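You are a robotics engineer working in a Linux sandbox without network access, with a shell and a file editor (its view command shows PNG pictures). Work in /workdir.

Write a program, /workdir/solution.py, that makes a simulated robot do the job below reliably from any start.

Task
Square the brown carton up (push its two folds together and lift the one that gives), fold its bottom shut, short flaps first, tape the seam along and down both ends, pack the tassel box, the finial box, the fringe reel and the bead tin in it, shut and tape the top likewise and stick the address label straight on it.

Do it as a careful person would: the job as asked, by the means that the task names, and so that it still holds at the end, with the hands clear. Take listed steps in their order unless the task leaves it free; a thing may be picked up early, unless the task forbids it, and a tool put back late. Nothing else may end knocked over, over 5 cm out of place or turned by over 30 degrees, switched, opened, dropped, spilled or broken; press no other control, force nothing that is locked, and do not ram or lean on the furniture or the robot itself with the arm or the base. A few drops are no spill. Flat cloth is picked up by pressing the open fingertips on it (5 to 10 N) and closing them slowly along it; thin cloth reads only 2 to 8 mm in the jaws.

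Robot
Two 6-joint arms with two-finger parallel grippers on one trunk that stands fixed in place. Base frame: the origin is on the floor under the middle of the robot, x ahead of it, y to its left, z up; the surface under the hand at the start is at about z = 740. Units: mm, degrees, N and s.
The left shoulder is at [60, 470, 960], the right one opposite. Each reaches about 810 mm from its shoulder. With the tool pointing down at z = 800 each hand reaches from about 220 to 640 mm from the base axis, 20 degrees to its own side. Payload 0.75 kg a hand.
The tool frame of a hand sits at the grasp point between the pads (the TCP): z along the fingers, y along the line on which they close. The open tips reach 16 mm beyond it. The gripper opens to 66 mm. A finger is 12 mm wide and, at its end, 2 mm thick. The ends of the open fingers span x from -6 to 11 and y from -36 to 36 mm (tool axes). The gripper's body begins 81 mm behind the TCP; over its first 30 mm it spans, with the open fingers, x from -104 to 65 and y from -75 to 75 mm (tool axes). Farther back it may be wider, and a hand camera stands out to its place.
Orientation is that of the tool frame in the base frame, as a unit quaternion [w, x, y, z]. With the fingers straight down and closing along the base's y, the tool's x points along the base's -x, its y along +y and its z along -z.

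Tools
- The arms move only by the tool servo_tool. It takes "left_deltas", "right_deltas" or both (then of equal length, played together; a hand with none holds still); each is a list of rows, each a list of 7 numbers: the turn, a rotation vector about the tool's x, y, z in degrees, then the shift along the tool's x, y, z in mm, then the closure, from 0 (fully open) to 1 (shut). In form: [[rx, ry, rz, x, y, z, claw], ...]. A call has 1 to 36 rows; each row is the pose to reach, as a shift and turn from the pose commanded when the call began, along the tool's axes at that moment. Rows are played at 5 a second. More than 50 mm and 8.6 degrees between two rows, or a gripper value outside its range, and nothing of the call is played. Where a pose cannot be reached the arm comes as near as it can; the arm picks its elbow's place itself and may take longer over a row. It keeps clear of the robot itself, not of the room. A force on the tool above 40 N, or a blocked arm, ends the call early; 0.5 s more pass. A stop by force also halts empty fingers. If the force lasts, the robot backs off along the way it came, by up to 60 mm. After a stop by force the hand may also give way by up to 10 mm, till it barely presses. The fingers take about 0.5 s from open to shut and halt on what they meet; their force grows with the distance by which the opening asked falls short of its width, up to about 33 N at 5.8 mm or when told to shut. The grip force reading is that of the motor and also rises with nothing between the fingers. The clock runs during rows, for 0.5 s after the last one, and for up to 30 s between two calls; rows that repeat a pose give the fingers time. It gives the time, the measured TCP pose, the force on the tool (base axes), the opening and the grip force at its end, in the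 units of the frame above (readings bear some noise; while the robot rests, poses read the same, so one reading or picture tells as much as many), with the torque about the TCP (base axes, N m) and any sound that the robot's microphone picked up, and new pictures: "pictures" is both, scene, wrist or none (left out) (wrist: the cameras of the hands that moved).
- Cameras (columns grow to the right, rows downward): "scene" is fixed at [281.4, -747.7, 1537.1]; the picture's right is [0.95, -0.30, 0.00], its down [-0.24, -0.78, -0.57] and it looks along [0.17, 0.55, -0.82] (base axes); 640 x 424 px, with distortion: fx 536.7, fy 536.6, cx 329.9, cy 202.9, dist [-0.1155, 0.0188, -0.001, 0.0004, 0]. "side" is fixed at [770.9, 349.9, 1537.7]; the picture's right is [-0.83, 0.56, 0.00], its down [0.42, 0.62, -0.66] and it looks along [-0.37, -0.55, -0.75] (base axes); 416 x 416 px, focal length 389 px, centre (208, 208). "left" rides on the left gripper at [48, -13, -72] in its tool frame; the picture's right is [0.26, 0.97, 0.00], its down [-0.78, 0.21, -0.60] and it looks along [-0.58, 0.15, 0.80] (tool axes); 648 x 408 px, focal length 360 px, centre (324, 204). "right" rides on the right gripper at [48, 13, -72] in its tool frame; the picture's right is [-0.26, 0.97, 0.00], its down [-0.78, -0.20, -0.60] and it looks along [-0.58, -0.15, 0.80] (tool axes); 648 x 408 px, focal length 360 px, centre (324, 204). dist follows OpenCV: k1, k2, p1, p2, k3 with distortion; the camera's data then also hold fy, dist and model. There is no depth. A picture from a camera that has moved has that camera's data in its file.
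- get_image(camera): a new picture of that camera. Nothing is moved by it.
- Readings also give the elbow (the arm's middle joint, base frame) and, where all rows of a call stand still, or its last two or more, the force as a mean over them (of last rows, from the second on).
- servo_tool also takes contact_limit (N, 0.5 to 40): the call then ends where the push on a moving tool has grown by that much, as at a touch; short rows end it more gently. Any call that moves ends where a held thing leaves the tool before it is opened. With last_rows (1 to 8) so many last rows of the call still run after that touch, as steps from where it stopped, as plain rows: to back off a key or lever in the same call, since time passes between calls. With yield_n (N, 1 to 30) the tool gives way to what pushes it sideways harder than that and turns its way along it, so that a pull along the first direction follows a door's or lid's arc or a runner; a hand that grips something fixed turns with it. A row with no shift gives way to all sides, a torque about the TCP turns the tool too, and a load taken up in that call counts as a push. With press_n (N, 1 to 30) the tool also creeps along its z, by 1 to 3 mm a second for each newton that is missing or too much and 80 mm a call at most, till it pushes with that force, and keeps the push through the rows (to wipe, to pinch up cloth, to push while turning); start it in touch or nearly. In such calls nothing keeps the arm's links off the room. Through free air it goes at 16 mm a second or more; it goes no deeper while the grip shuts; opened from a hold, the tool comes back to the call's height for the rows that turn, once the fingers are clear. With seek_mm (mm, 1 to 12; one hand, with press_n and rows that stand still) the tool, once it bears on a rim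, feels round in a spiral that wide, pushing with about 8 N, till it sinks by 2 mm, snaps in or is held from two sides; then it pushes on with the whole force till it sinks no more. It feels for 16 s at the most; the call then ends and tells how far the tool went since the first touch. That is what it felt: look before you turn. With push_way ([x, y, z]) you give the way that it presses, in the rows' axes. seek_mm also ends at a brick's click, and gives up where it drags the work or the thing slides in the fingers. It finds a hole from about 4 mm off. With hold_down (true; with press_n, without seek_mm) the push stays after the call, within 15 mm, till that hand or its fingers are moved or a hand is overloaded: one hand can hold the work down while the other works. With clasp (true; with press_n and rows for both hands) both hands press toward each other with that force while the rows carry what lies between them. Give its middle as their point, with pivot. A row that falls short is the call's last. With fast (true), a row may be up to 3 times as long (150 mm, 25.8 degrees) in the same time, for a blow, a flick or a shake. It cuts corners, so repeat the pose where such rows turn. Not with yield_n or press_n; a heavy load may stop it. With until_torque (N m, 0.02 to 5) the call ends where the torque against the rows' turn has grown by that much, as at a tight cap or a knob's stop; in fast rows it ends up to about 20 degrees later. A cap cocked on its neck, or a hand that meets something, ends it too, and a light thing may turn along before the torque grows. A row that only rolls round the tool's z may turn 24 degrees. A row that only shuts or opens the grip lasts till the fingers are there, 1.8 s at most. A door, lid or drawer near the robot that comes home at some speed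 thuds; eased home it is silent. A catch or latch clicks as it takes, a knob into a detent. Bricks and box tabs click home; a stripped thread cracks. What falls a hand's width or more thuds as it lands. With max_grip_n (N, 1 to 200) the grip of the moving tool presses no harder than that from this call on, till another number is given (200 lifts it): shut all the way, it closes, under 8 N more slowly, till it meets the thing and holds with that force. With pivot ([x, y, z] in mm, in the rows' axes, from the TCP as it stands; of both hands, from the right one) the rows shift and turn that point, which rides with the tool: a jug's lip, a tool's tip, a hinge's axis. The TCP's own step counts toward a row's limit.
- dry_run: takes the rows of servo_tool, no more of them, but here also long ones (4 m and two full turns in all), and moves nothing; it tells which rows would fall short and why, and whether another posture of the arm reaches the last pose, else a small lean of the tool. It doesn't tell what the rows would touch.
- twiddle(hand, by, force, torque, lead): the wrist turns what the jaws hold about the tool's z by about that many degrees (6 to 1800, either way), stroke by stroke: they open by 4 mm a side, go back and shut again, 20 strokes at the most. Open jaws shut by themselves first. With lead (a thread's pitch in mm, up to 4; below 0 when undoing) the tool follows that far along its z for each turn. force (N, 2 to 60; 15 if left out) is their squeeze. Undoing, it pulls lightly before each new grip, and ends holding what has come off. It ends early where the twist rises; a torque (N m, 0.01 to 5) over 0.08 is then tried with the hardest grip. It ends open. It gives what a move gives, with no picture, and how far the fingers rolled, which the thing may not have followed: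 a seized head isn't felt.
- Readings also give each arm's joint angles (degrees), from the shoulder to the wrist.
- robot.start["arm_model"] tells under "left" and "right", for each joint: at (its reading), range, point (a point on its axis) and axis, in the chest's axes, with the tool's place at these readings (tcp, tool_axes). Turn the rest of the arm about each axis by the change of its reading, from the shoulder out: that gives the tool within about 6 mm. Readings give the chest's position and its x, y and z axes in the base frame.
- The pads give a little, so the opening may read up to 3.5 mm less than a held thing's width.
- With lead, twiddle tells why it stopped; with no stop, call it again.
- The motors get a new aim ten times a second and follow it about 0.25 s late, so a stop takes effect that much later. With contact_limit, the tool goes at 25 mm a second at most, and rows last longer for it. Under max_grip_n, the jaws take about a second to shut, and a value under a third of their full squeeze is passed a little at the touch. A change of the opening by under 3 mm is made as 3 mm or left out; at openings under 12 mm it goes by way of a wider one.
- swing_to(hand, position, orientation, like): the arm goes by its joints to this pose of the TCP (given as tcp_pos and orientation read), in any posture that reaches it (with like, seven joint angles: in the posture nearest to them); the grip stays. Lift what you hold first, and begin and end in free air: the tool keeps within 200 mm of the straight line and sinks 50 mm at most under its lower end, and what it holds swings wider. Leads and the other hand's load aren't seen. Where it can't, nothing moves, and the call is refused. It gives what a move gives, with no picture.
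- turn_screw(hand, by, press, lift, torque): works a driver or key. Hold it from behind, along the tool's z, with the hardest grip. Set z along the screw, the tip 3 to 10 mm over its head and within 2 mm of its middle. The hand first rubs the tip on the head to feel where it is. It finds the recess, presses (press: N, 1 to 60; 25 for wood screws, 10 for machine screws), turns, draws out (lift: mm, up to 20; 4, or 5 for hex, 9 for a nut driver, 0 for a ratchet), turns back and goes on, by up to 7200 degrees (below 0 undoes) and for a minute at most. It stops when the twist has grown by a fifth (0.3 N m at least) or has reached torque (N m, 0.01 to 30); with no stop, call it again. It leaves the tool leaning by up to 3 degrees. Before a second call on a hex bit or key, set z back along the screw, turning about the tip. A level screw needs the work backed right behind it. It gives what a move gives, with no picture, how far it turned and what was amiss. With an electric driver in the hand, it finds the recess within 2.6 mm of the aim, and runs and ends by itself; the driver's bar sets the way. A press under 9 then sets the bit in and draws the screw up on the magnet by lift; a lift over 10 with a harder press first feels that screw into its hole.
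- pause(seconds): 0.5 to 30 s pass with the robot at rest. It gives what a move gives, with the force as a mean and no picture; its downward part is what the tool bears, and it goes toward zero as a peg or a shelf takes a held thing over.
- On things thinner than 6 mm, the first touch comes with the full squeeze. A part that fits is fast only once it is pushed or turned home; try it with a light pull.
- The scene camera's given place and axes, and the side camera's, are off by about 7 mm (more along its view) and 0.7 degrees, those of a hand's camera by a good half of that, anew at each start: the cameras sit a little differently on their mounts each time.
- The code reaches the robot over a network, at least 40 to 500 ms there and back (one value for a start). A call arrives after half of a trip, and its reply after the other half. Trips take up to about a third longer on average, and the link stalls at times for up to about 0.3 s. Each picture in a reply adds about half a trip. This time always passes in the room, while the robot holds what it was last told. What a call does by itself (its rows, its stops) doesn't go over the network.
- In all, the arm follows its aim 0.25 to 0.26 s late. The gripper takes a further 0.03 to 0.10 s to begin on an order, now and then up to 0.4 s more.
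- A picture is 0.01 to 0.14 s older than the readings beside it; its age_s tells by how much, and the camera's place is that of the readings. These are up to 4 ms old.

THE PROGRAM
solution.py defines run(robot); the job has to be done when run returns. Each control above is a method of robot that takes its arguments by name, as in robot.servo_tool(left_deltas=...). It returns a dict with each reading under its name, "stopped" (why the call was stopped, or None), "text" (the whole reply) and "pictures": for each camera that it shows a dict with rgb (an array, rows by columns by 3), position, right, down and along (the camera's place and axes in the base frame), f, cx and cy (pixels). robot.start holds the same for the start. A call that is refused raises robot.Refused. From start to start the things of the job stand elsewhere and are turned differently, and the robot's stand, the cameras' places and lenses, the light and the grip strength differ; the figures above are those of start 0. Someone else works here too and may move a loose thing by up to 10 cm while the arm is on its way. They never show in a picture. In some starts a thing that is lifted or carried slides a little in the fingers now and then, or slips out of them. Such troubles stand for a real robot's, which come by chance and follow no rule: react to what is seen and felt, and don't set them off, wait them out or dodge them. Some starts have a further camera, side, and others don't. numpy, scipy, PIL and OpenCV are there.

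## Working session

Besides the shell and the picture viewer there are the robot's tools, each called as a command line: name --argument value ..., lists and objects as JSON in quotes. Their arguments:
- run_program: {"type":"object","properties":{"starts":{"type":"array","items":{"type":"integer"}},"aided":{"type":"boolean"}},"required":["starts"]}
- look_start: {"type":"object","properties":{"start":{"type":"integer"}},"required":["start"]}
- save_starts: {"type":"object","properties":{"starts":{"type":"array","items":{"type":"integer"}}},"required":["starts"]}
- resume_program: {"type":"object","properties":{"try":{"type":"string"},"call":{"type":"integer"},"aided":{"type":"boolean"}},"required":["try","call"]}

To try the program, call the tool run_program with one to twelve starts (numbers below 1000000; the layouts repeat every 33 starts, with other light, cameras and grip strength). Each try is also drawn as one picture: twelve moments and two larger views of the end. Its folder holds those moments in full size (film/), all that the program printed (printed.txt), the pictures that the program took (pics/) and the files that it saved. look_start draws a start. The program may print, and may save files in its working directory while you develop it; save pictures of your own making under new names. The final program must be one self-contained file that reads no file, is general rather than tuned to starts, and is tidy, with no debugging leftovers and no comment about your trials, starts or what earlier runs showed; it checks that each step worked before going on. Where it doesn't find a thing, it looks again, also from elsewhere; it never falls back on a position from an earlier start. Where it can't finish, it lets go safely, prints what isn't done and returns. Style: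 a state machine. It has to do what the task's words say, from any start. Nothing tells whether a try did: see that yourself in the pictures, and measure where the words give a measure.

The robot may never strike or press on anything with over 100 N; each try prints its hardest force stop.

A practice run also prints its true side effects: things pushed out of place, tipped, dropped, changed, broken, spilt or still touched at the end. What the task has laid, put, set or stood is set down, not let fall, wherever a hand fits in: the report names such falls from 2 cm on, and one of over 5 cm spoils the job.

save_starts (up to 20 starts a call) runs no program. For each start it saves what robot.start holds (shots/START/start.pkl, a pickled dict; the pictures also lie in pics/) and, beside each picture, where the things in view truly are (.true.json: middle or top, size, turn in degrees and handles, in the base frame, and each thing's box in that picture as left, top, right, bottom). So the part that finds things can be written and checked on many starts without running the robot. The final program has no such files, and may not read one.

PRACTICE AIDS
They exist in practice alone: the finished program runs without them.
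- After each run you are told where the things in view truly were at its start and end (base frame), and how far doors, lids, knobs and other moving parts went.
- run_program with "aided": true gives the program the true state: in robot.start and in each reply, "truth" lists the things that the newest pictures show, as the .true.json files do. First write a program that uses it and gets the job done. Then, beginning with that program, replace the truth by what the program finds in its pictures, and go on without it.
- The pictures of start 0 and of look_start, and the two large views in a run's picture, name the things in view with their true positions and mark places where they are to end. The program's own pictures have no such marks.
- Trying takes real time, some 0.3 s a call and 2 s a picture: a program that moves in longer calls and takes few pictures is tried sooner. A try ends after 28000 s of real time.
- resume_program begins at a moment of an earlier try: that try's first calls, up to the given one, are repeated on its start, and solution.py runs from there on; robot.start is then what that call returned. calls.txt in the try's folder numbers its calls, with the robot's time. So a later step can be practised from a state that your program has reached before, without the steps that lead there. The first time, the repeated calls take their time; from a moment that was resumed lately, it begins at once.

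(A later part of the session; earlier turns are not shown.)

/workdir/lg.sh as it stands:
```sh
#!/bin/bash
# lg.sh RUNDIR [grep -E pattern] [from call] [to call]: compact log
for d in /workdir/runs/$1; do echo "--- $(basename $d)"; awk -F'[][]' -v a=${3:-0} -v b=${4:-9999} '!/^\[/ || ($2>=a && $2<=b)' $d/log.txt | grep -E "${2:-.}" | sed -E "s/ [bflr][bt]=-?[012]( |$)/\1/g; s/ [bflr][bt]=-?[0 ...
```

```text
truly, at the start (base frame, mm): brown carton middle [435.0, -215.0, 742.0], turned -90.0 degrees; tassel box middle [320.0, -10.0, 755.0], turned -2.0 degrees; brown carton inside top [390.0, -215.0, 828.0], turned -90.0 degrees; finial box middle [325.0, 75.0, 757.0], turned 3.0 degrees; fringe reel middle [303.0, 159.0, 759.0], turned -68.0 degrees; bead tin middle [405.0, 177.0, 757.0], turned 175.0 degrees; address label middle [540.0, 30.0, 815.0], turned -90.0 degrees; brown carton back wall middle [435.0, -385.0, 752.0], turned to 178.0 degrees (shut 90.0, open 0.0); brown carton back bottom flap middle [341.0, -385.0, 752.0], turned to 0.0 degrees (shut 90.0, open 0.0); brown carton right bottom flap middle [345.0, -420.0, 745.0], turned to -0.0 degrees (shut 90.0, open 0.0); brown carton back top flap middle [529.0, -385.0, 752.0], turned to 0.0 degrees (shut 90.0, open 0.0); brown carton front bottom flap middle [341.0, -215.0, 742.0], turned to 0.0 degrees (shut 90.0, open 0.0); brown carton left wall middle [435.0, -180.0, 749.0], turned to 2.0 degrees (shut 90.0, open 0.0); brown carton left bottom flap middle [345.0, -180.0, 749.0], turned to 0.0 degrees (shut 90.0, open 0.0); label feeder middle [566.0, 30.0, 777.0], turned -90.0 degrees; brown carton front top flap middle [529.0, -215.0, 742.0], turned to 0.0 degrees (shut 90.0, open 0.0)
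truly, at the end (base frame, mm): brown carton middle [450.0, -98.0, 792.0], turned -44.0 degrees; tassel box middle [428.0, -126.0, 762.0], turned -53.0 degrees; brown carton inside top [390.0, -160.0, 748.0], turned -44.0 degrees; finial box middle [364.0, -187.0, 763.0], turned -44.0 degrees; fringe reel middle [424.0, -125.0, 796.0], turned -68.0 degrees; bead tin middle [362.0, -186.0, 797.0], turned 178.0 degrees; address label middle [408.0, -124.0, 845.0], turned -133.0 degrees; brown carton right top flap middle [446.0, -212.0, 839.0], turned to 90.0 degrees (shut 90.0, open 0.0); brown carton back top flap middle [357.0, -189.0, 843.0], turned to 90.3 degrees (shut 90.0, open 0.0); brown carton back wall middle [327.0, -220.0, 792.0], turned to 88.5 degrees (shut 90.0, open 0.0); brown carton right wall middle [477.0, -243.0, 792.0], turned to 91.5 degrees (shut 90.0, open 0.0); red tape gun middle [459.0, -635.0, 769.0], turned 4.0 degrees; brown carton front top flap middle [421.0, -129.0, 843.0], turned to 90.3 degrees (shut 90.0, open 0.0); brown carton right bottom flap middle [446.0, -212.0, 745.0], turned to 89.7 degrees (shut 90.0, open 0.0); brown carton left top flap middle [331.0, -105.0, 838.0], turned to 91.8 degrees (shut 90.0, open 0.0); brown carton back bottom flap middle [357.0, -189.0, 742.0], turned to 90.0 degrees (shut 90.0, open 0.0)
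truly, parts that move: brown carton back wall turns from 90 (shut) to 0 (open) degrees: 178 at the start, 45 to 178 on the way, 88.5 at the end; brown carton back bottom flap turns from 90 (shut) to 0 (open) degrees: 0 at the start, 0 to 90.3 on the way, 90 at the end; brown carton right bottom flap turns from 90 (shut) to 0 (open) degrees: -0 at the start, -0 to 159 on the way, 89.7 at the end; brown carton back top flap turns from 90 (shut) to 0 (open) degrees: 0 at the start, -3.4 to 90.3 on the way, 90.3 at the end; brown carton front bottom flap turns from 90 (shut) to 0 (open) degrees: 0 at the start, 0 to 90.3 on the way, 90 at the end; brown carton left wall turns from 90 (shut) to 0 (open) degrees: 2 at the start, 2 to 135 on the way, 91.5 at the end; brown carton left bottom flap turns from 90 (shut) to 0 (open) degrees: 0 at the start, 0 to 167.7 on the way, 89.7 at the end; brown carton front top flap turns from 90 (shut) to 0 (open) degrees: 0 at the start, 0 to 90.3 on the way, 90.3 at the end

start 112: the program ran to its end; ended at 968 s after 356 calls; force stops 0; side effects: none; picture: runs/085_start112/film.png
truly, at the start (base frame, mm): brown carton middle [443.0, -169.0, 742.0], turned -89.0 degrees; tassel box middle [393.0, 243.0, 755.0], turned -72.0 degrees; brown carton inside top [398.0, -169.0, 828.0], turned -89.0 degrees; finial box middle [361.0, 32.0, 757.0], turned -76.0 degrees; fringe reel middle [445.0, 4.0, 759.0], turned -127.0 degrees; bead tin middle [447.0, 101.0, 757.0], turned -93.0 degrees; address label middle [576.0, 50.0, 815.0], turned -71.0 degrees; brown carton front bottom flap middle [349.0, -170.0, 742.0], turned to 0.0 degrees (shut 90.0, open 0.0); brown carton left bottom flap middle [352.0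, -135.0, 749.0], turned to 0.0 degrees (shut 90.0, open 0.0); brown carton back bottom flap middle [351.0, -340.0, 752.0], turned to 0.0 degrees (shut 90.0, open 0.0); brown carton left wall middle [442.0, -134.0, 749.0], turned to 2.0 degrees (shut 90.0, open 0.0); brown carton back wall middle [444.0, -339.0, 752.0], turned to 178.0 degrees (shut 90.0, open 0.0); brown carton right bottom flap middle [355.0, -375.0, 745.0], turned to -0.0 degrees (shut 90.0, open 0.0); label feeder middle [601.0, 58.0, 777.0], turned -71.0 degrees; brown carton right wall middle [445.0, -374.0, 745.0], turned to 2.0 degrees (shut 90.0, open 0.0); brown carton left top flap middle [532.0, -133.0, 749.0], turned to 0.0 degrees (shut 90.0, open 0.0)
truly, at the end (base frame, mm): brown carton middle [445.0, -141.0, 792.0], turned -48.0 degrees; tassel box middle [411.0, -171.0, 762.0], turned -51.0 degrees; finial box middle [350.0, -225.0, 763.0], turned -47.0 degrees; fringe reel middle [414.0, -166.0, 796.0], turned -126.0 degrees; bead tin middle [353.0, -220.0, 797.0], turned -93.0 degrees; address label middle [401.0, -161.0, 845.0], turned -138.0 degrees; brown carton right top flap middle [432.0, -255.0, 839.0], turned to 90.0 degrees (shut 90.0, open 0.0); brown carton back top flap middle [344.0, -224.0, 843.0], turned to 90.2 degrees (shut 90.0, open 0.0); brown carton right wall middle [460.0, -288.0, 792.0], turned to 91.8 degrees (shut 90.0, open 0.0); brown carton back wall middle [312.0, -253.0, 792.0], turned to 88.2 degrees (shut 90.0, open 0.0); red tape gun middle [533.0, -610.0, 769.0], turned 22.0 degrees; brown carton front top flap middle [413.0, -170.0, 843.0], turned to 90.3 degrees (shut 90.0, open 0.0); brown carton left top flap middle [325.0, -140.0, 837.0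], turned to 92.2 degrees (shut 90.0, open 0.0); brown carton back bottom flap middle [344.0, -224.0, 742.0], turned to 90.0 degrees (shut 90.0, open 0.0)
truly, parts that move: brown carton front bottom flap turns from 90 (shut) to 0 (open) degrees: 0 at the start, 0 to 90.3 on the way, 90 at the end; brown carton left bottom flap turns from 90 (shut) to 0 (open) degrees: 0 at the start, 0 to 167.6 on the way, 89.7 at the end; brown carton back bottom flap turns from 90 (shut) to 0 (open) degrees: 0 at the start, 0 to 90.3 on the way, 90 at the end; brown carton left wall turns from 90 (shut) to 0 (open) degrees: 2 at the start, 2 to 135 on the way, 91.8 at the end; brown carton back wall turns from 90 (shut) to 0 (open) degrees: 178 at the start, 45 to 178 on the way, 88.2 at the end; brown carton right bottom flap turns from 90 (shut) to 0 (open) degrees: -0 at the start, -0 to 159 on the way, 89.7 at the end; brown carton right wall turns from 90 (shut) to 0 (open) degrees: 2 at the start, 2 to 135 on the way, 91.8 at the end; brown carton left top flap turns from 90 (shut) to 0 (open) degrees: 0 at the start, 0 to 166.9 on the way, 92.2 at the end

start 113: the program ran to its end; ended at 831 s after 364 calls; force stops 0; side effects: none; picture: runs/085_start113/film.png
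truly, at the start (base frame, mm): brown carton middle [402.0, -228.0, 742.0], turned -81.0 degrees; tassel box middle [303.0, -23.0, 755.0], turned -83.0 degrees; brown carton inside top [358.0, -236.0, 828.0], turned -81.0 degrees; finial box middle [299.0, 90.0, 757.0], turned -127.0 degrees; fringe reel middle [419.0, -32.0, 759.0], turned 16.0 degrees; bead tin middle [392.0, 109.0, 757.0], turned -77.0 degrees; address label middle [541.0, 40.0, 815.0], turned -122.0 degrees; brown carton back wall middle [430.0, -396.0, 752.0], turned to 178.0 degrees (shut 90.0, open 0.0); brown carton right wall middle [436.0, -431.0, 745.0], turned to 2.0 degrees (shut 90.0, open 0.0); brown carton back bottom flap middle [337.0, -411.0, 752.0], turned to 0.0 degrees (shut 90.0, open 0.0); brown carton back top flap middle [522.0, -381.0, 752.0], turned to 0.0 degrees (shut 90.0, open 0.0); brown carton right bottom flap middle [347.0, -445.0, 745.0], turned to -0.0 degrees (shut 90.0, open 0.0); red tape gun middle [487.0, -588.0, 769.0], turned 29.0 degrees; brown carton front bottom flap middle [310.0, -244.0, 742.0], turned to 0.0 degrees (shut 90.0, open 0.0); brown carton left wall middle [396.0, -194.0, 749.0], turned to 2.0 degrees (shut 90.0, open 0.0); brown carton front top flap middle [495.0, -213.0, 742.0], turned to 0.0 degrees (shut 90.0, open 0.0)
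truly, at the end (base frame, mm): brown carton middle [452.0, -99.0, 792.0], turned -49.0 degrees; tassel box middle [423.0, -130.0, 762.0], turned -56.0 degrees; brown carton inside top [386.0, -156.0, 748.0], turned -49.0 degrees; finial box middle [358.0, -180.0, 763.0], turned -50.0 degrees; fringe reel middle [423.0, -125.0, 796.0], turned 23.0 degrees; bead tin middle [355.0, -179.0, 797.0], turned -88.0 degrees; address label middle [408.0, -119.0, 845.0], turned -138.0 degrees; brown carton right top flap middle [438.0, -214.0, 839.0], turned to 90.0 degrees (shut 90.0, open 0.0); brown carton back top flap middle [351.0, -182.0, 843.0], turned to 90.3 degrees (shut 90.0, open 0.0); brown carton right wall middle [465.0, -247.0, 792.0], turned to 91.1 degrees (shut 90.0, open 0.0); red tape gun middle [489.0, -591.0, 769.0], turned 29.0 degrees; brown carton back wall middle [319.0, -211.0, 792.0], turned to 88.9 degrees (shut 90.0, open 0.0); brown carton front top flap middle [419.0, -128.0, 843.0], turned to 90.3 degrees (shut 90.0, open 0.0); brown carton left top flap middle [333.0, -96.0, 838.0], turned to 91.0 degrees (shut 90.0, open 0.0)
truly, parts that move: brown carton back wall turns from 90 (shut) to 0 (open) degrees: 178 at the start, 45 to 178 on the way, 88.9 at the end; brown carton right wall turns from 90 (shut) to 0 (open) degrees: 2 at the start, 2 to 135 on the way, 91.1 at the end; brown carton back bottom flap turns from 90 (shut) to 0 (open) degrees: 0 at the start, 0 to 90.3 on the way, 90 at the end; brown carton back top flap turns from 90 (shut) to 0 (open) degrees: 0 at the start, -2.9 to 90.3 on the way, 90.3 at the end; brown carton right bottom flap turns from 90 (shut) to 0 (open) degrees: -0 at the start, -0 to 159 on the way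, 89.7 at the end; brown carton front bottom flap turns from 90 (shut) to 0 (open) degrees: 0 at the start, 0 to 90.3 on the way, 90 at the end; brown carton left wall turns from 90 (shut) to 0 (open) degrees: 2 at the start, 2 to 135 on the way, 91.1 at the end; brown carton front top flap turns from 90 (shut) to 0 (open) degrees: 0 at the start, 0 to 90.3 on the way, 90.3 at the end

start 114: the program ran to its end; ended at 1003 s after 387 calls; force stops 0; side effects: none; picture: runs/085_start114/film.png
truly, at the start (base frame, mm): brown carton middle [516.0, -202.0, 742.0], turned -85.0 degrees; tassel box middle [286.0, 13.0, 755.0], turned 88.0 degrees; brown carton inside top [472.0, -206.0, 828.0], turned -85.0 degrees; finial box middle [379.0, 65.0, 757.0], turned 19.0 degrees; fringe reel middle [445.0, -21.0, 759.0], turned -8.0 degrees; bead tin middle [445.0, 197.0, 757.0], turned -27.0 degrees; address label middle [573.0, 32.0, 815.0], turned -83.0 degrees; brown carton left bottom flap middle [424.0, -175.0, 749.0], turned to 0.0 degrees (shut 90.0, open 0.0); brown carton front bottom flap middle [423.0, -210.0, 742.0], turned to 0.0 degrees (shut 90.0, open 0.0); label feeder middle [599.0, 35.0, 777.0], turned -83.0 degrees; brown carton left wall middle [513.0, -167.0, 749.0], turned to 2.0 degrees (shut 90.0, open 0.0); brown carton back bottom flap middle [437.0, -379.0, 752.0], turned to 0.0 degrees (shut 90.0, open 0.0); brown carton back wall middle [531.0, -372.0, 752.0], turned to 178.0 degrees (shut 90.0, open 0.0); brown carton left top flap middle [603.0, -160.0, 749.0], turned to 0.0 degrees (shut 90.0, open 0.0); brown carton front top flap middle [610.0, -194.0, 742.0], turned to 0.0 degrees (shut 90.0, open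 0.0)
truly, at the end (base frame, mm): brown carton middle [447.0, -96.0, 792.0], turned -45.0 degrees; tassel box middle [417.0, -127.0, 762.0], turned 129.0 degrees; brown carton inside top [386.0, -157.0, 748.0], turned -45.0 degrees; finial box middle [357.0, -179.0, 763.0], turned -48.0 degrees; fringe reel middle [417.0, -121.0, 796.0], turned -58.0 degrees; bead tin middle [357.0, -185.0, 797.0], turned -41.0 degrees; address label middle [404.0, -119.0, 845.0], turned -135.0 degrees; brown carton right top flap middle [440.0, -210.0, 839.0], turned to 90.0 degrees (shut 90.0, open 0.0); brown carton back top flap middle [351.0, -184.0, 843.0], turned to 90.3 degrees (shut 90.0, open 0.0); brown carton right wall middle [470.0, -241.0, 792.0], turned to 91.7 degrees (shut 90.0, open 0.0); brown carton back wall middle [320.0, -214.0, 792.0], turned to 88.3 degrees (shut 90.0, open 0.0); red tape gun middle [508.0, -640.0, 769.0], turned 9.0 degrees; brown carton front top flap middle [416.0, -126.0, 843.0], turned to 90.3 degrees (shut 90.0, open 0.0); brown carton left top flap middle [327.0, -100.0, 837.0], turned to 92.3 degrees (shut 90.0, open 0.0)
truly, parts that move: brown carton left bottom flap turns from 90 (shut) to 0 (open) degrees: 0 at the start, 0 to 167.4 on the way, 89.7 at the end; brown carton front bottom flap turns from 90 (shut) to 0 (open) degrees: 0 at the start, 0 to 90.3 on the way, 90 at the end; brown carton left wall turns from 90 (shut) to 0 (open) degrees: 2 at the start, 2 to 135 on the way, 91.7 at the end; brown carton back bottom flap turns from 90 (shut) to 0 (open) degrees: 0 at the start, 0 to 90.3 on the way, 90 at the end; brown carton back wall turns from 90 (shut) to 0 (open) degrees: 178 at the start, 45 to 178 on the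 way, 88.3 at the end; brown carton left top flap turns from 90 (shut) to 0 (open) degrees: 0 at the start, 0 to 167.4 on the way, 92.3 at the end; brown carton front top flap turns from 90 (shut) to 0 (open) degrees: 0 at the start, 0 to 90.3 on the way, 90.3 at the end; brown carton back top flap turns from 90 (shut) to 0 (open) degrees: 0 at the start, -4.6 to 90.4 on the way, 90.3 at the end

start 115: the program ran to its end; ended at 871 s after 346 calls; force stops 0; side effects: none; picture: runs/085_start115/film.png
truly, at the start (base frame, mm): brown carton middle [361.0, -197.0, 742.0], turned -76.0 degrees; tassel box middle [317.0, 7.0, 755.0], turned 57.0 degrees; brown carton inside top [318.0, -208.0, 828.0], turned -76.0 degrees; finial box middle [318.0, 140.0, 757.0], turned -17.0 degrees; fringe reel middle [426.0, 39.0, 759.0], turned -143.0 degrees; bead tin middle [419.0, 237.0, 757.0], turned -19.0 degrees; address label middle [559.0, 98.0, 815.0], turned -79.0 degrees; label feeder middle [584.0, 103.0, 777.0], turned -79.0 degrees; brown carton left bottom flap middle [265.0, -185.0, 749.0], turned to 0.0 degrees (shut 90.0, open 0.0); brown carton front bottom flap middle [270.0, -220.0, 742.0], turned to 0.0 degrees (shut 90.0, open 0.0); brown carton left wall middle [353.0, -163.0, 749.0], turned to 2.0 degrees (shut 90.0, open 0.0); brown carton back bottom flap middle [311.0, -385.0, 752.0], turned to 0.0 degrees (shut 90.0, open 0.0); brown carton back wall middle [402.0, -362.0, 752.0], turned to 178.0 degrees (shut 90.0, open 0.0); brown carton left top flap middle [440.0, -141.0, 749.0], turned to 0.0 degrees (shut 90.0, open 0.0); brown carton front top flap middle [452.0, -175.0, 742.0], turned to 0.0 degrees (shut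 90.0, open 0.0); brown carton right bottom flap middle [323.0, -418.0, 745.0], turned to -0.0 degrees (shut 90.0, open 0.0)
truly, at the end (base frame, mm): brown carton middle [455.0, -98.0, 792.0], turned -43.0 degrees; tassel box middle [423.0, -134.0, 762.0], turned 134.0 degrees; brown carton inside top [396.0, -162.0, 748.0], turned -43.0 degrees; finial box middle [368.0, -189.0, 763.0], turned -44.0 degrees; fringe reel middle [430.0, -128.0, 796.0], turned -144.0 degrees; bead tin middle [368.0, -184.0, 797.0], turned -20.0 degrees; address label middle [413.0, -123.0, 845.0], turned -133.0 degrees; brown carton right top flap middle [453.0, -213.0, 839.0], turned to 90.0 degrees (shut 90.0, open 0.0); brown carton back top flap middle [363.0, -190.0, 843.0], turned to 90.3 degrees (shut 90.0, open 0.0); brown carton back wall middle [334.0, -222.0, 792.0], turned to 88.5 degrees (shut 90.0, open 0.0); brown carton right wall middle [483.0, -243.0, 792.0], turned to 91.5 degrees (shut 90.0, open 0.0); red tape gun middle [506.0, -593.0, 769.0], turned 7.0 degrees; brown carton front top flap middle [426.0, -130.0, 843.0], turned to 90.3 degrees (shut 90.0, open 0.0); brown carton left top flap middle [336.0, -107.0, 838.0], turned to 91.7 degrees (shut 90.0, open 0.0); label feeder middle [584.0, 103.0, 777.0], turned -79.0 degrees; brown carton right bottom flap middle [453.0, -213.0, 745.0], turned to 89.7 degrees (shut 90.0, open 0.0)
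truly, parts that move: brown carton left bottom flap turns from 90 (shut) to 0 (open) degrees: 0 at the start, 0 to 167.7 on the way, 89.7 at the end; brown carton front bottom flap turns from 90 (shut) to 0 (open) degrees: 0 at the start, 0 to 90.3 on the way, 90 at the end; brown carton left wall turns from 90 (shut) to 0 (open) degrees: 2 at the start, 2 to 135 on the way, 91.5 at the end; brown carton back bottom flap turns from 90 (shut) to 0 (open) degrees: 0 at the start, 0 to 90.3 on the way, 90 at the end; brown carton back wall turns from 90 (shut) to 0 (open) degrees: 178 at the start, 45 to 178 on the way, 88.5 at the end; brown carton left top flap turns from 90 (shut) to 0 (open) degrees: 0 at the start, 0 to 167.5 on the way, 91.7 at the end; brown carton front top flap turns from 90 (shut) to 0 (open) degrees: 0 at the start, 0 to 90.3 on the way, 90.3 at the end; brown carton right bottom flap turns from 90 (shut) to 0 (open) degrees: -0 at the start, -0 to 159.2 on the way, 89.7 at the end

start 116: the program ran to its end; ended at 881 s after 328 calls; force stops 0; side effects: none; picture: runs/085_start116/film.png
truly, at the start (base frame, mm): brown carton middle [425.0, -108.0, 742.0], turned -88.0 degrees; tassel box middle [306.0, 80.0, 755.0], turned -57.0 degrees; brown carton inside top [381.0, -110.0, 828.0], turned -88.0 degrees; finial box middle [469.0, 182.0, 757.0], turned -80.0 degrees; fringe reel middle [482.0, 82.0, 759.0], turned 108.0 degrees; bead tin middle [311.0, 283.0, 757.0], turned -62.0 degrees; address label middle [579.0, 127.0, 815.0], turned -79.0 degrees; brown carton left bottom flap middle [334.0, -76.0, 749.0], turned to 0.0 degrees (shut 90.0, open 0.0); brown carton front bottom flap middle [332.0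, -112.0, 742.0], turned to 0.0 degrees (shut 90.0, open 0.0); brown carton left wall middle [424.0, -73.0, 749.0], turned to 2.0 degrees (shut 90.0, open 0.0); brown carton back bottom flap middle [338.0, -281.0, 752.0], turned to 0.0 degrees (shut 90.0, open 0.0); brown carton back wall middle [432.0, -278.0, 752.0], turned to 178.0 degrees (shut 90.0, open 0.0); brown carton right bottom flap middle [344.0, -316.0, 745.0], turned to -0.0 degrees (shut 90.0, open 0.0); brown carton left top flap middle [514.0, -69.0, 749.0], turned to 0.0 degrees (shut 90.0, open 0.0); brown carton front top flap middle [519.0, -104.0, 742.0], turned to 0.0 degrees (shut 90.0, open 0.0); brown carton right wall middle [433.0, -313.0, 745.0], turned to 2.0 degrees (shut 90.0, open 0.0)
truly, at the end (base frame, mm): brown carton middle [459.0, -91.0, 792.0], turned -41.0 degrees; tassel box middle [431.0, -121.0, 762.0], turned -41.0 degrees; brown carton inside top [402.0, -157.0, 748.0], turned -41.0 degrees; finial box middle [375.0, -185.0, 764.0], turned -41.0 degrees; fringe reel middle [429.0, -120.0, 796.0], turned 117.0 degrees; bead tin middle [378.0, -184.0, 799.0], turned -119.0 degrees; address label middle [419.0, -117.0, 845.0], turned -130.0 degrees; brown carton right top flap middle [461.0, -205.0, 839.0], turned to 90.1 degrees (shut 90.0, open 0.0); brown carton back top flap middle [370.0, -187.0, 843.0], turned to 90.3 degrees (shut 90.0, open 0.0); brown carton back wall middle [342.0, -219.0, 792.0], turned to 88.4 degrees (shut 90.0, open 0.0); red tape gun middle [544.0, -542.0, 769.0], turned -15.0 degrees; brown carton right wall middle [493.0, -234.0, 792.0], turned to 91.6 degrees (shut 90.0, open 0.0); brown carton front top flap middle [431.0, -124.0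, 843.0], turned to 90.3 degrees (shut 90.0, open 0.0); brown carton left top flap middle [340.0, -105.0, 838.0], turned to 92.0 degrees (shut 90.0, open 0.0); label feeder middle [605.0, 132.0, 777.0], turned -79.0 degrees; brown carton back bottom flap middle [370.0, -187.0, 742.0], turned to 90.0 degrees (shut 90.0, open 0.0)
truly, parts that move: brown carton left bottom flap turns from 90 (shut) to 0 (open) degrees: 0 at the start, 0 to 167.5 on the way, 89.7 at the end; brown carton front bottom flap turns from 90 (shut) to 0 (open) degrees: 0 at the start, 0 to 90.3 on the way, 90 at the end; brown carton left wall turns from 90 (shut) to 0 (open) degrees: 2 at the start, 2 to 135 on the way, 91.6 at the end; brown carton back bottom flap turns from 90 (shut) to 0 (open) degrees: 0 at the start, 0 to 90.3 on the way, 90 at the end; brown carton back wall turns from 90 (shut) to 0 (open) degrees: 178 at the start, 45 to 178 on the way, 88.4 at the end; brown carton right bottom flap turns from 90 (shut) to 0 (open) degrees: -0 at the start, -0 to 158.8 on the way, 89.7 at the end; brown carton left top flap turns from 90 (shut) to 0 (open) degrees: 0 at the start, 0 to 167.4 on the way, 92 at the end; brown carton front top flap turns from 90 (shut) to 0 (open) degrees: 0 at the start, 0 to 90.3 on the way, 90.3 at the end
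```

```bash
cd /workdir; cat st.sh; ./st.sh '085_*' | cut -c1-260; python3 dev/t14.py '085_*' | cut -c1-330; grep -c "tape_seam \(True\|False\)" runs/085_*/log.txt
```

```text
#!/bin/bash
# st.sh GLOB : one line of events for each try
cd /workdir; ./lg.sh "$1" 'Not done|is done|^\[[0-9]+\] [a-z_]+: |tape_share|tape_seam (True|False)|feel_handle -?[0-9]|CRASH|LIMIT|END|REFUSED|stopped|thud' | sed 's/tape_seam/ts/; s/tape_share/sh/; s/feel_handle/fh/; s/\(\.[0-9][0-9]\)[0-9]*/\1/; s/END \(t=[0-9]*\).*/END \1/; s/the readings are from after the stop;//; s/the force on the tool passed its limit//' | cut -c1-130 | tr '\n' ';' | sed 's/--- /\n/g; s/  */ /g' | cut -c1-${2:-700}

085_start108;167 fh -2.14;187 ts True;200 sh 1.0;216 sh 1.0;216 sh 0.17;226 ! pick stopped in row 3 left hand: the held thing left the tool; ;226 pack: the left hand has lost what it held;250 ! pick stopped in row 3 left hand: the held thing left the tool; ;25
085_start109;144 fh 0.95;164 ts True;177 sh 1.0;193 sh 1.0;193 sh 0.13;295 fh 1.11;315 ts False;327 sh 0.93;345 fh 1.46;365 ts True;377 sh 1.0;401 The job is done.;407 END t=1004;
085_start110;133 fh -2.15;153 ts False;166 sh 1.0;186 fh -3.00;206 ts True;219 sh 1.0;235 sh 1.0;235 sh 0.10;338 fh -2.90;358 ts True;371 sh 1.0;407 The job is done.;413 END t=959;
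085_start111;147 fh -1.20;167 ts True;180 sh 1.0;196 sh 1.0;196 sh 0.13;303 fh -1.61;323 ts True;335 sh 1.0;359 The job is done.;365 END t=887;
085_start112;135 fh -0.39;155 ts True;168 sh 1.0;184 sh 1.0;184 sh 0.20;286 fh -1.00;306 ts True;318 sh 1.0;350 The job is done.;356 END t=968;
085_start113;151 fh -1.53;171 ts True;184 sh 1.0;200 sh 1.0;200 sh 0.31;302 fh -1.54;322 ts True;334 sh 1.0;358 The job is done.;364 END t=831;
085_start114;173 fh -1.76;193 ts True;206 sh 1.0;222 sh 1.0;222 sh 0.17;325 fh -1.03;345 ts True;357 sh 1.0;381 The job is done.;387 END t=1003;
085_start115;139 fh -2.23;159 ts True;172 sh 1.0;188 sh 1.0;188 sh 0.0;188 sh 0.10;287 fh -2.41;307 ts True;319 sh 1.0;340 The job is done.;346 END t=871;
085_start116;116 fh -1.42;136 ts True;148 sh 1.0;164 sh 1.0;164 sh 0.10;266 fh -1.61;286 ts True;298 sh 1.0;322 The job is done.;328 END t=880;
085_start49;139 fh -2.05;159 ts True;172 sh 1.0;188 sh 1.0;188 sh 0.06;291 fh -1.87;311 ts True;323 sh 1.0;347 The job is done.;353 END t=848;
085_start67;148 fh -3.40;168 ts True;181 sh 1.0;197 sh 1.0;197 sh 0.24;304 fh -3.85;324 ts True;336 sh 1.0;356 The job is done.;362 END t=880;
085_start85;116 fh 5.28;136 ts True;149 sh 1.0;165 sh 1.0;265 fh 4.49;285 ts True;297 sh 1.0;321 The job is done.;327 END t=780;
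26 24
085109 315 F 0.93 fh 1.11 -13:(1,-5,g0)r -12:(3,0,g0)sr -11:(3,2,g0)r -10:(-1,-5,g0) -8:(0,-2,g0)rr -4:(-1,-1,g0)r -3:(-3,2,g0) -2:(-3,2,g0) -1:(-3,2,g0)
085110 153 F 1.0 fh -2.1 -13:(6,-2,g0) -12:(6,1,g0)r -11:(5,1,g0)r -10:(-2,-5,g0) -8:(1,-3,g0)rrrr -4:(-1,-1,g0)r -3:(-4,3,g0)r -2:(-6,2,g1) -1:(-6,2,g1)
runs/085_start108/log.txt:2
runs/085_start109/log.txt:3
runs/085_start110/log.txt:3
runs/085_start111/log.txt:2
runs/085_start112/log.txt:2
runs/085_start113/log.txt:2
runs/085_start114/log.txt:2
runs/085_start115/log.txt:2
runs/085_start116/log.txt:2
runs/085_start49/log.txt:2
runs/085_start67/log.txt:2
runs/085_start85/log.txt:2
```

```bash
cd /workdir && ./st.sh '085_start108' 3000; sed -n '/^\[21[6-9]\]/,/^\[29[0-9]\]/p' runs/085_start108/log.txt | cut -c1-170 | head -50
```

```text
085_start108;167 fh -2.14;187 ts True;200 sh 1.0;216 sh 1.0;216 sh 0.17;226 ! pick stopped in row 3 left hand: the held thing left the tool; ;226 pack: the left hand has lost what it held;250 ! pick stopped in row 3 left hand: the held thing left the tool; ;250 pack: the left hand has lost what it held;340 fh -2.22;360 ts True;372 sh 1.0;407 The job is done.;413 END t=1052;
[216]    see carton [ 385.2 -151.5  100.9   92.     1.4    0.     0.     0.6] off None cpu0.2 ? None
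[216]    see carton [ 385.2 -151.5  100.9   92.1    1.3    0.     0.     0.5] off None cpu0.1 ? None
[216]     tape_share 1.0
[216]    see carton NOT FOUND off None cpu0.9 ? None
[216]    see carton [ 385.5 -152.6  101.2   92.7   92.4   90.    90.7   90.1] off None cpu0.1 ? None
[216]     tape_share 0.1724137931034483
[216]    see carton [ 385.2 -151.5  100.9   92.     1.4    0.     0.     0.5] off None cpu0.1 ? None
[216] == pack top t=568
[221]    see carton [357.6 -70.8 123.   91.9   1.2   0.    2.9   0.9] off None cpu0.1 ? None
[223]    see tassel box [539.9 189.2 -29.8] off None cpu0.0 
[226]    ! ['pick'] ['stopped in row 3 (left hand): the held thing left the tool; the commanded pose is now the measured one']
[226] pack: the left hand has lost what it held
[232] == pack top t=612
[234]    see tassel box [537.2 192.4 -31.3] off None cpu0.0 
[242] == pack top t=637
[245]    see carton [357.8 -70.4 123.1  91.9   2.6   0.    2.7   1.1] off None cpu0.1 ? None
[247]    see finial box [429.4 221.7 -29.6] off None cpu0.0 
[250]    ! ['pick'] ['stopped in row 3 (left hand): the held thing left the tool; the commanded pose is now the measured one']
[250] pack: the left hand has lost what it held
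[256] == pack top t=662
[258]    see finial box [426.  222.5 -29.8] off None cpu0.0 
[266] == pack top t=688
[269]    see carton [361.4 -68.6 123.1  92.1   1.9   0.    1.8   1. ] off None cpu0.1 ? None
[271]    see fringe reel [341.1 192.  -45. ] off None cpu0.0 
[279] == pack top t=716
[282]    see carton [361.7 -68.4 123.1  92.2   1.9   0.    2.2   1.3] off None cpu0.1 ? None
[284]    see bead tin [481.1 112.6 -45. ] off None cpu0.0 
[292] == pack top t=746
```

View /workdir/runs/085_start85/film.png

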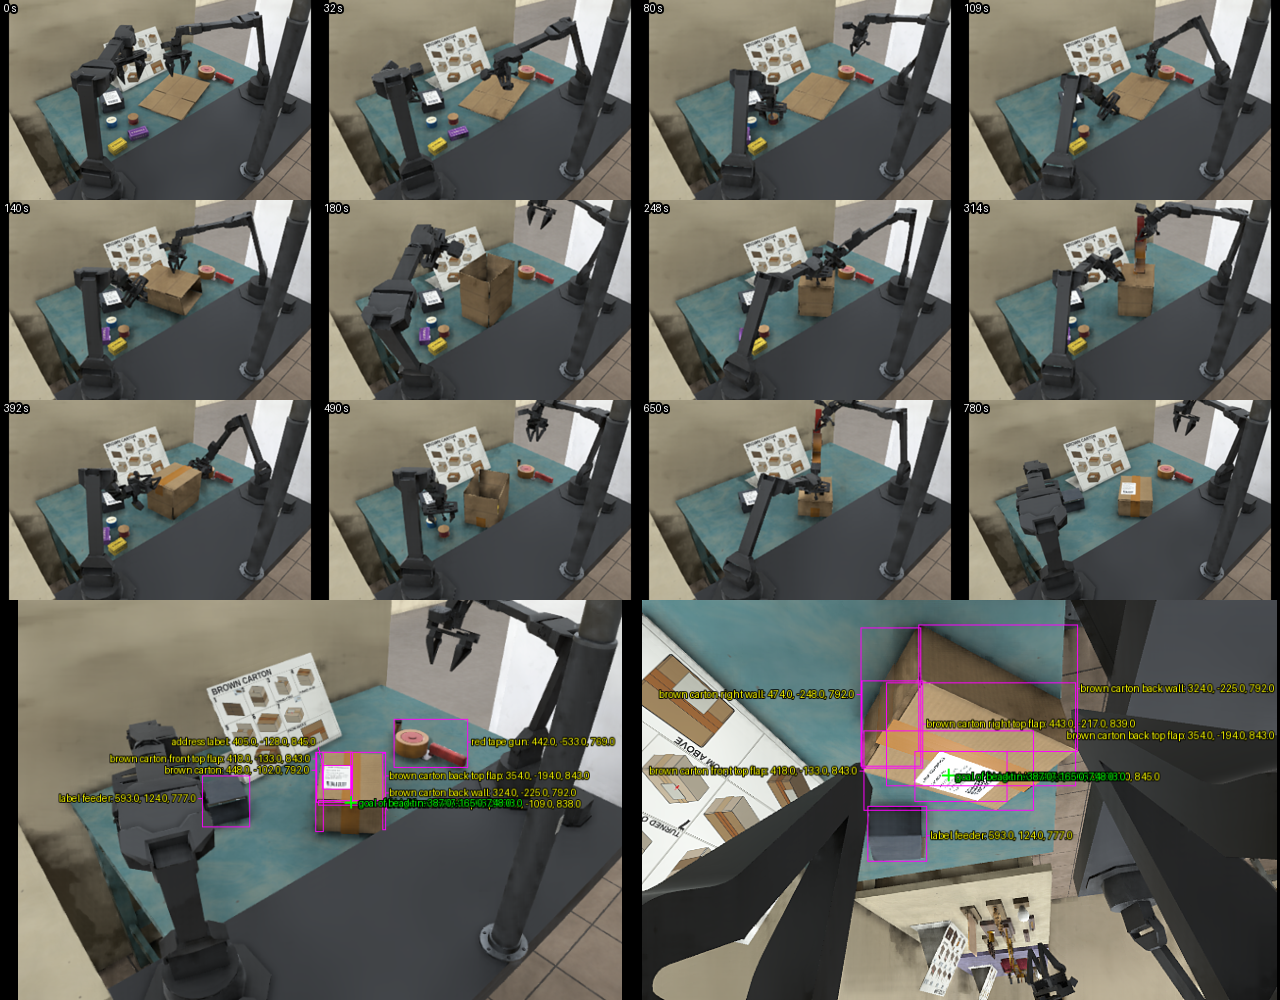

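```bash
cd /workdir; cat src/70_label.py; ls v | head -50
```

```text
# ---------------------------------------------------------------- the label
# The label's frame: origin amid it, x along it from the end that stands out over the feeder, z up.

LABEL_HOLD = 14.0  # how far the fingertips reach onto the free end
LABEL_PITCH = 12.0
LABEL_DROOP = 25.0  # degrees by which it hangs from the fingers
LABEL_SPOT = Pose((8, -41, CARD / 2), rot_z(180))  # in the seam's frame: on the far long flap, along the seam
PEELING = ((35, 0), (0, 0), (55, 8), (75, 35), (80, 110))  # back and up from the label's place
LAYING = ((0, 90), (0, 22), (60, 45), (110, 110))


def label_way(label, grip, back, up, gap=None):
    return Way(label @ Pose((-back, 0, up)) @ grip, gap)


def label_grip(robot, label, spot):
    """The left hand's pose in the label's frame, a finger over and under its free end.

    Also gives the joint angles before it, from which the wrist need not flip with the label, and their room.
    """
    arm, options = robot.left, []
    for skew, roll in product(range(-50, 31, 10), (90, -90)):
        grip = tip_at((LABEL_HOLD - LABEL[0] / 2, 0, 0), rot_y(LABEL_PITCH) @ aim(skew, 90, roll))
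        peelings, layings = (arm.postures(finely([label_way(place, grip, *step).pose for step in steps]))
                             for place, steps in ((label, PEELING), (spot, LAYING)))
        free = min(robot.clearance(arm, q, leave_out=("table", "label")) for q in peelings[0])
        for peeling, laying in product(peelings, layings):
            room = min(min(arm.track_room(track), np.abs(track[:, 4]).min() - 10) + 5 for track in (peeling, laying))
            ease = min(room, free, 15) - abs(azimuth(grip.R[:, 2])) / 20 - 8 * (peeling[0, 4] * laying[0, 4] < 0)
            options.append((grip, peeling[0], ease - np.abs(peeling[0] - arm.goal).max() / 500))
    return max(options, key=lambda option: option[2])


def hover_over_label(robot, place):
    robot.travel(left=[Way(overview(robot, robot.left, place.p, 300), OPENING)])
    return robot.left


def take_label(robot, label, grip, before):
    """Peels the label off its feeder."""
    arm = robot.left
    at, *away = (label_way(label, grip, *step) for step in PEELING[1:])
    robot.reach({"left": Way(before, 26)})
    robot.go(arm, at, speed=40)
    robot.set_gap(arm, 0, rows=4)
    robot.go(arm, *away[:-1], speed=40)
    robot.go(arm, away[-1], speed=95)
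    arm.held, arm.carried = 0.1, np.array([(*grip.inverse()((along, 0, 0)), 45) for along in (-10, 25)])


def show_label(robot, spot, grip):
    """Brings the left hand over the spot; gives the right camera's picture, and whether that shows the label held."""
    robot.travel(left=[label_way(spot, grip, *step) for step in LAYING])
    shot, = look_from(robot, right=carton_view(robot, robot.right, spot.p))
    sheet = spot @ Pose((LABEL_HOLD - LABEL[0] / 2, 0, LAYING[0][1]), rot_y(LABEL_DROOP))
    points = sheet(list(product(range(35, 90, 10), range(-24, 25, 12), [0])))
    return shot, sample(shot.tinted("white"), shot.project(points)).mean() > 0.5


def stick_label(robot, spot, grip):
    """Lays the label down; the right hand pins its far end while the left one slips out, then dabs it on."""
    def dab(along, height, push=0.0):
        return Way(spot @ tip_at((along, 0, height + 3), aim(180, 30)), gap=40, push=-push * UP)

    left, right = robot.left, robot.right
    left.carried = np.zeros((0, 4))
    robot.travel(right=[dab(90, 90), dab(-45, 0)])
    robot.go(left, label_way(spot, grip, -2, 50), label_way(spot, grip, 0, 22), speed=40)
    robot.go(right, dab(44, 25), speed=100)
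    robot.move({"right": dab(44, 0)}, {"right": dab(44, 0, 7), "rows": 3},
               {"left": label_way(spot, grip, 0, 28, 14), "rows": 3},
               {"left": label_way(spot, grip, 30, 28)}, {"left": label_way(spot, grip, 60, 45)}, speed=30)
    left.empty()
    robot.go(left, label_way(spot, grip, 110, 110), speed=100)
    legs = []
    for here, there in ((44, 22), (22, 0), (0, -22), (-22, -44)):
        legs += [{"right": dab(here, 10), "rows": 2}, {"right": dab(there, 10)},
                 {"right": dab(there, 0, 7), "rows": 3}, {"rows": 1}]
    robot.move(*legs, {"right": dab(-44, 10), "rows": 2}, {"right": dab(-30, 70)}, speed=70)
a.png
b.png
c.png
m.png
s0_left.png
s0_right.png
s0_scene.png
s0_side.png
scenes.png
```

```bash
cd /workdir && cat final.sh && ./final.sh && wc solution.py && cp solution.py runs/solution_086.py && head -30 solution.py
```

```text
#!/bin/bash
# final.sh : solution.py = the sources alone
cd /workdir; python3 - <<'P'
import glob
open('solution.py','w').write('\n\n\n'.join(open(f).read().strip('\n') for f in sorted(glob.glob('src/[1-8]*.py')))+'\n')
P
python3 -m py_compile solution.py
  2354  13910 113454 solution.py
"""Sets a flat carton up, tapes its bottom, packs four goods in it, tapes its top and labels it.

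The hands' cameras find the things and the errors of the arms' readings. The joints are soft, so a hand pushes by
being sent as far beyond its goal as the joints will give. `Job`, at the end, is the state machine.
Units are mm, degrees and N, in the base frame unless another one is named.
"""

import re
from collections import Counter
from contextlib import contextmanager, suppress
from itertools import product

import cv2
import numpy as np
from numpy.lib.stride_tricks import sliding_window_view
from scipy.ndimage import map_coordinates
from scipy.optimize import least_squares
from scipy.spatial.transform import Rotation

# ---------------------------------------------------------------- geometry

TABLE = 740.0
HANDS = ("left", "right")
UP = np.array([0.0, 0.0, 1.0])


def vec(*values):
    return np.array(values, float)
```

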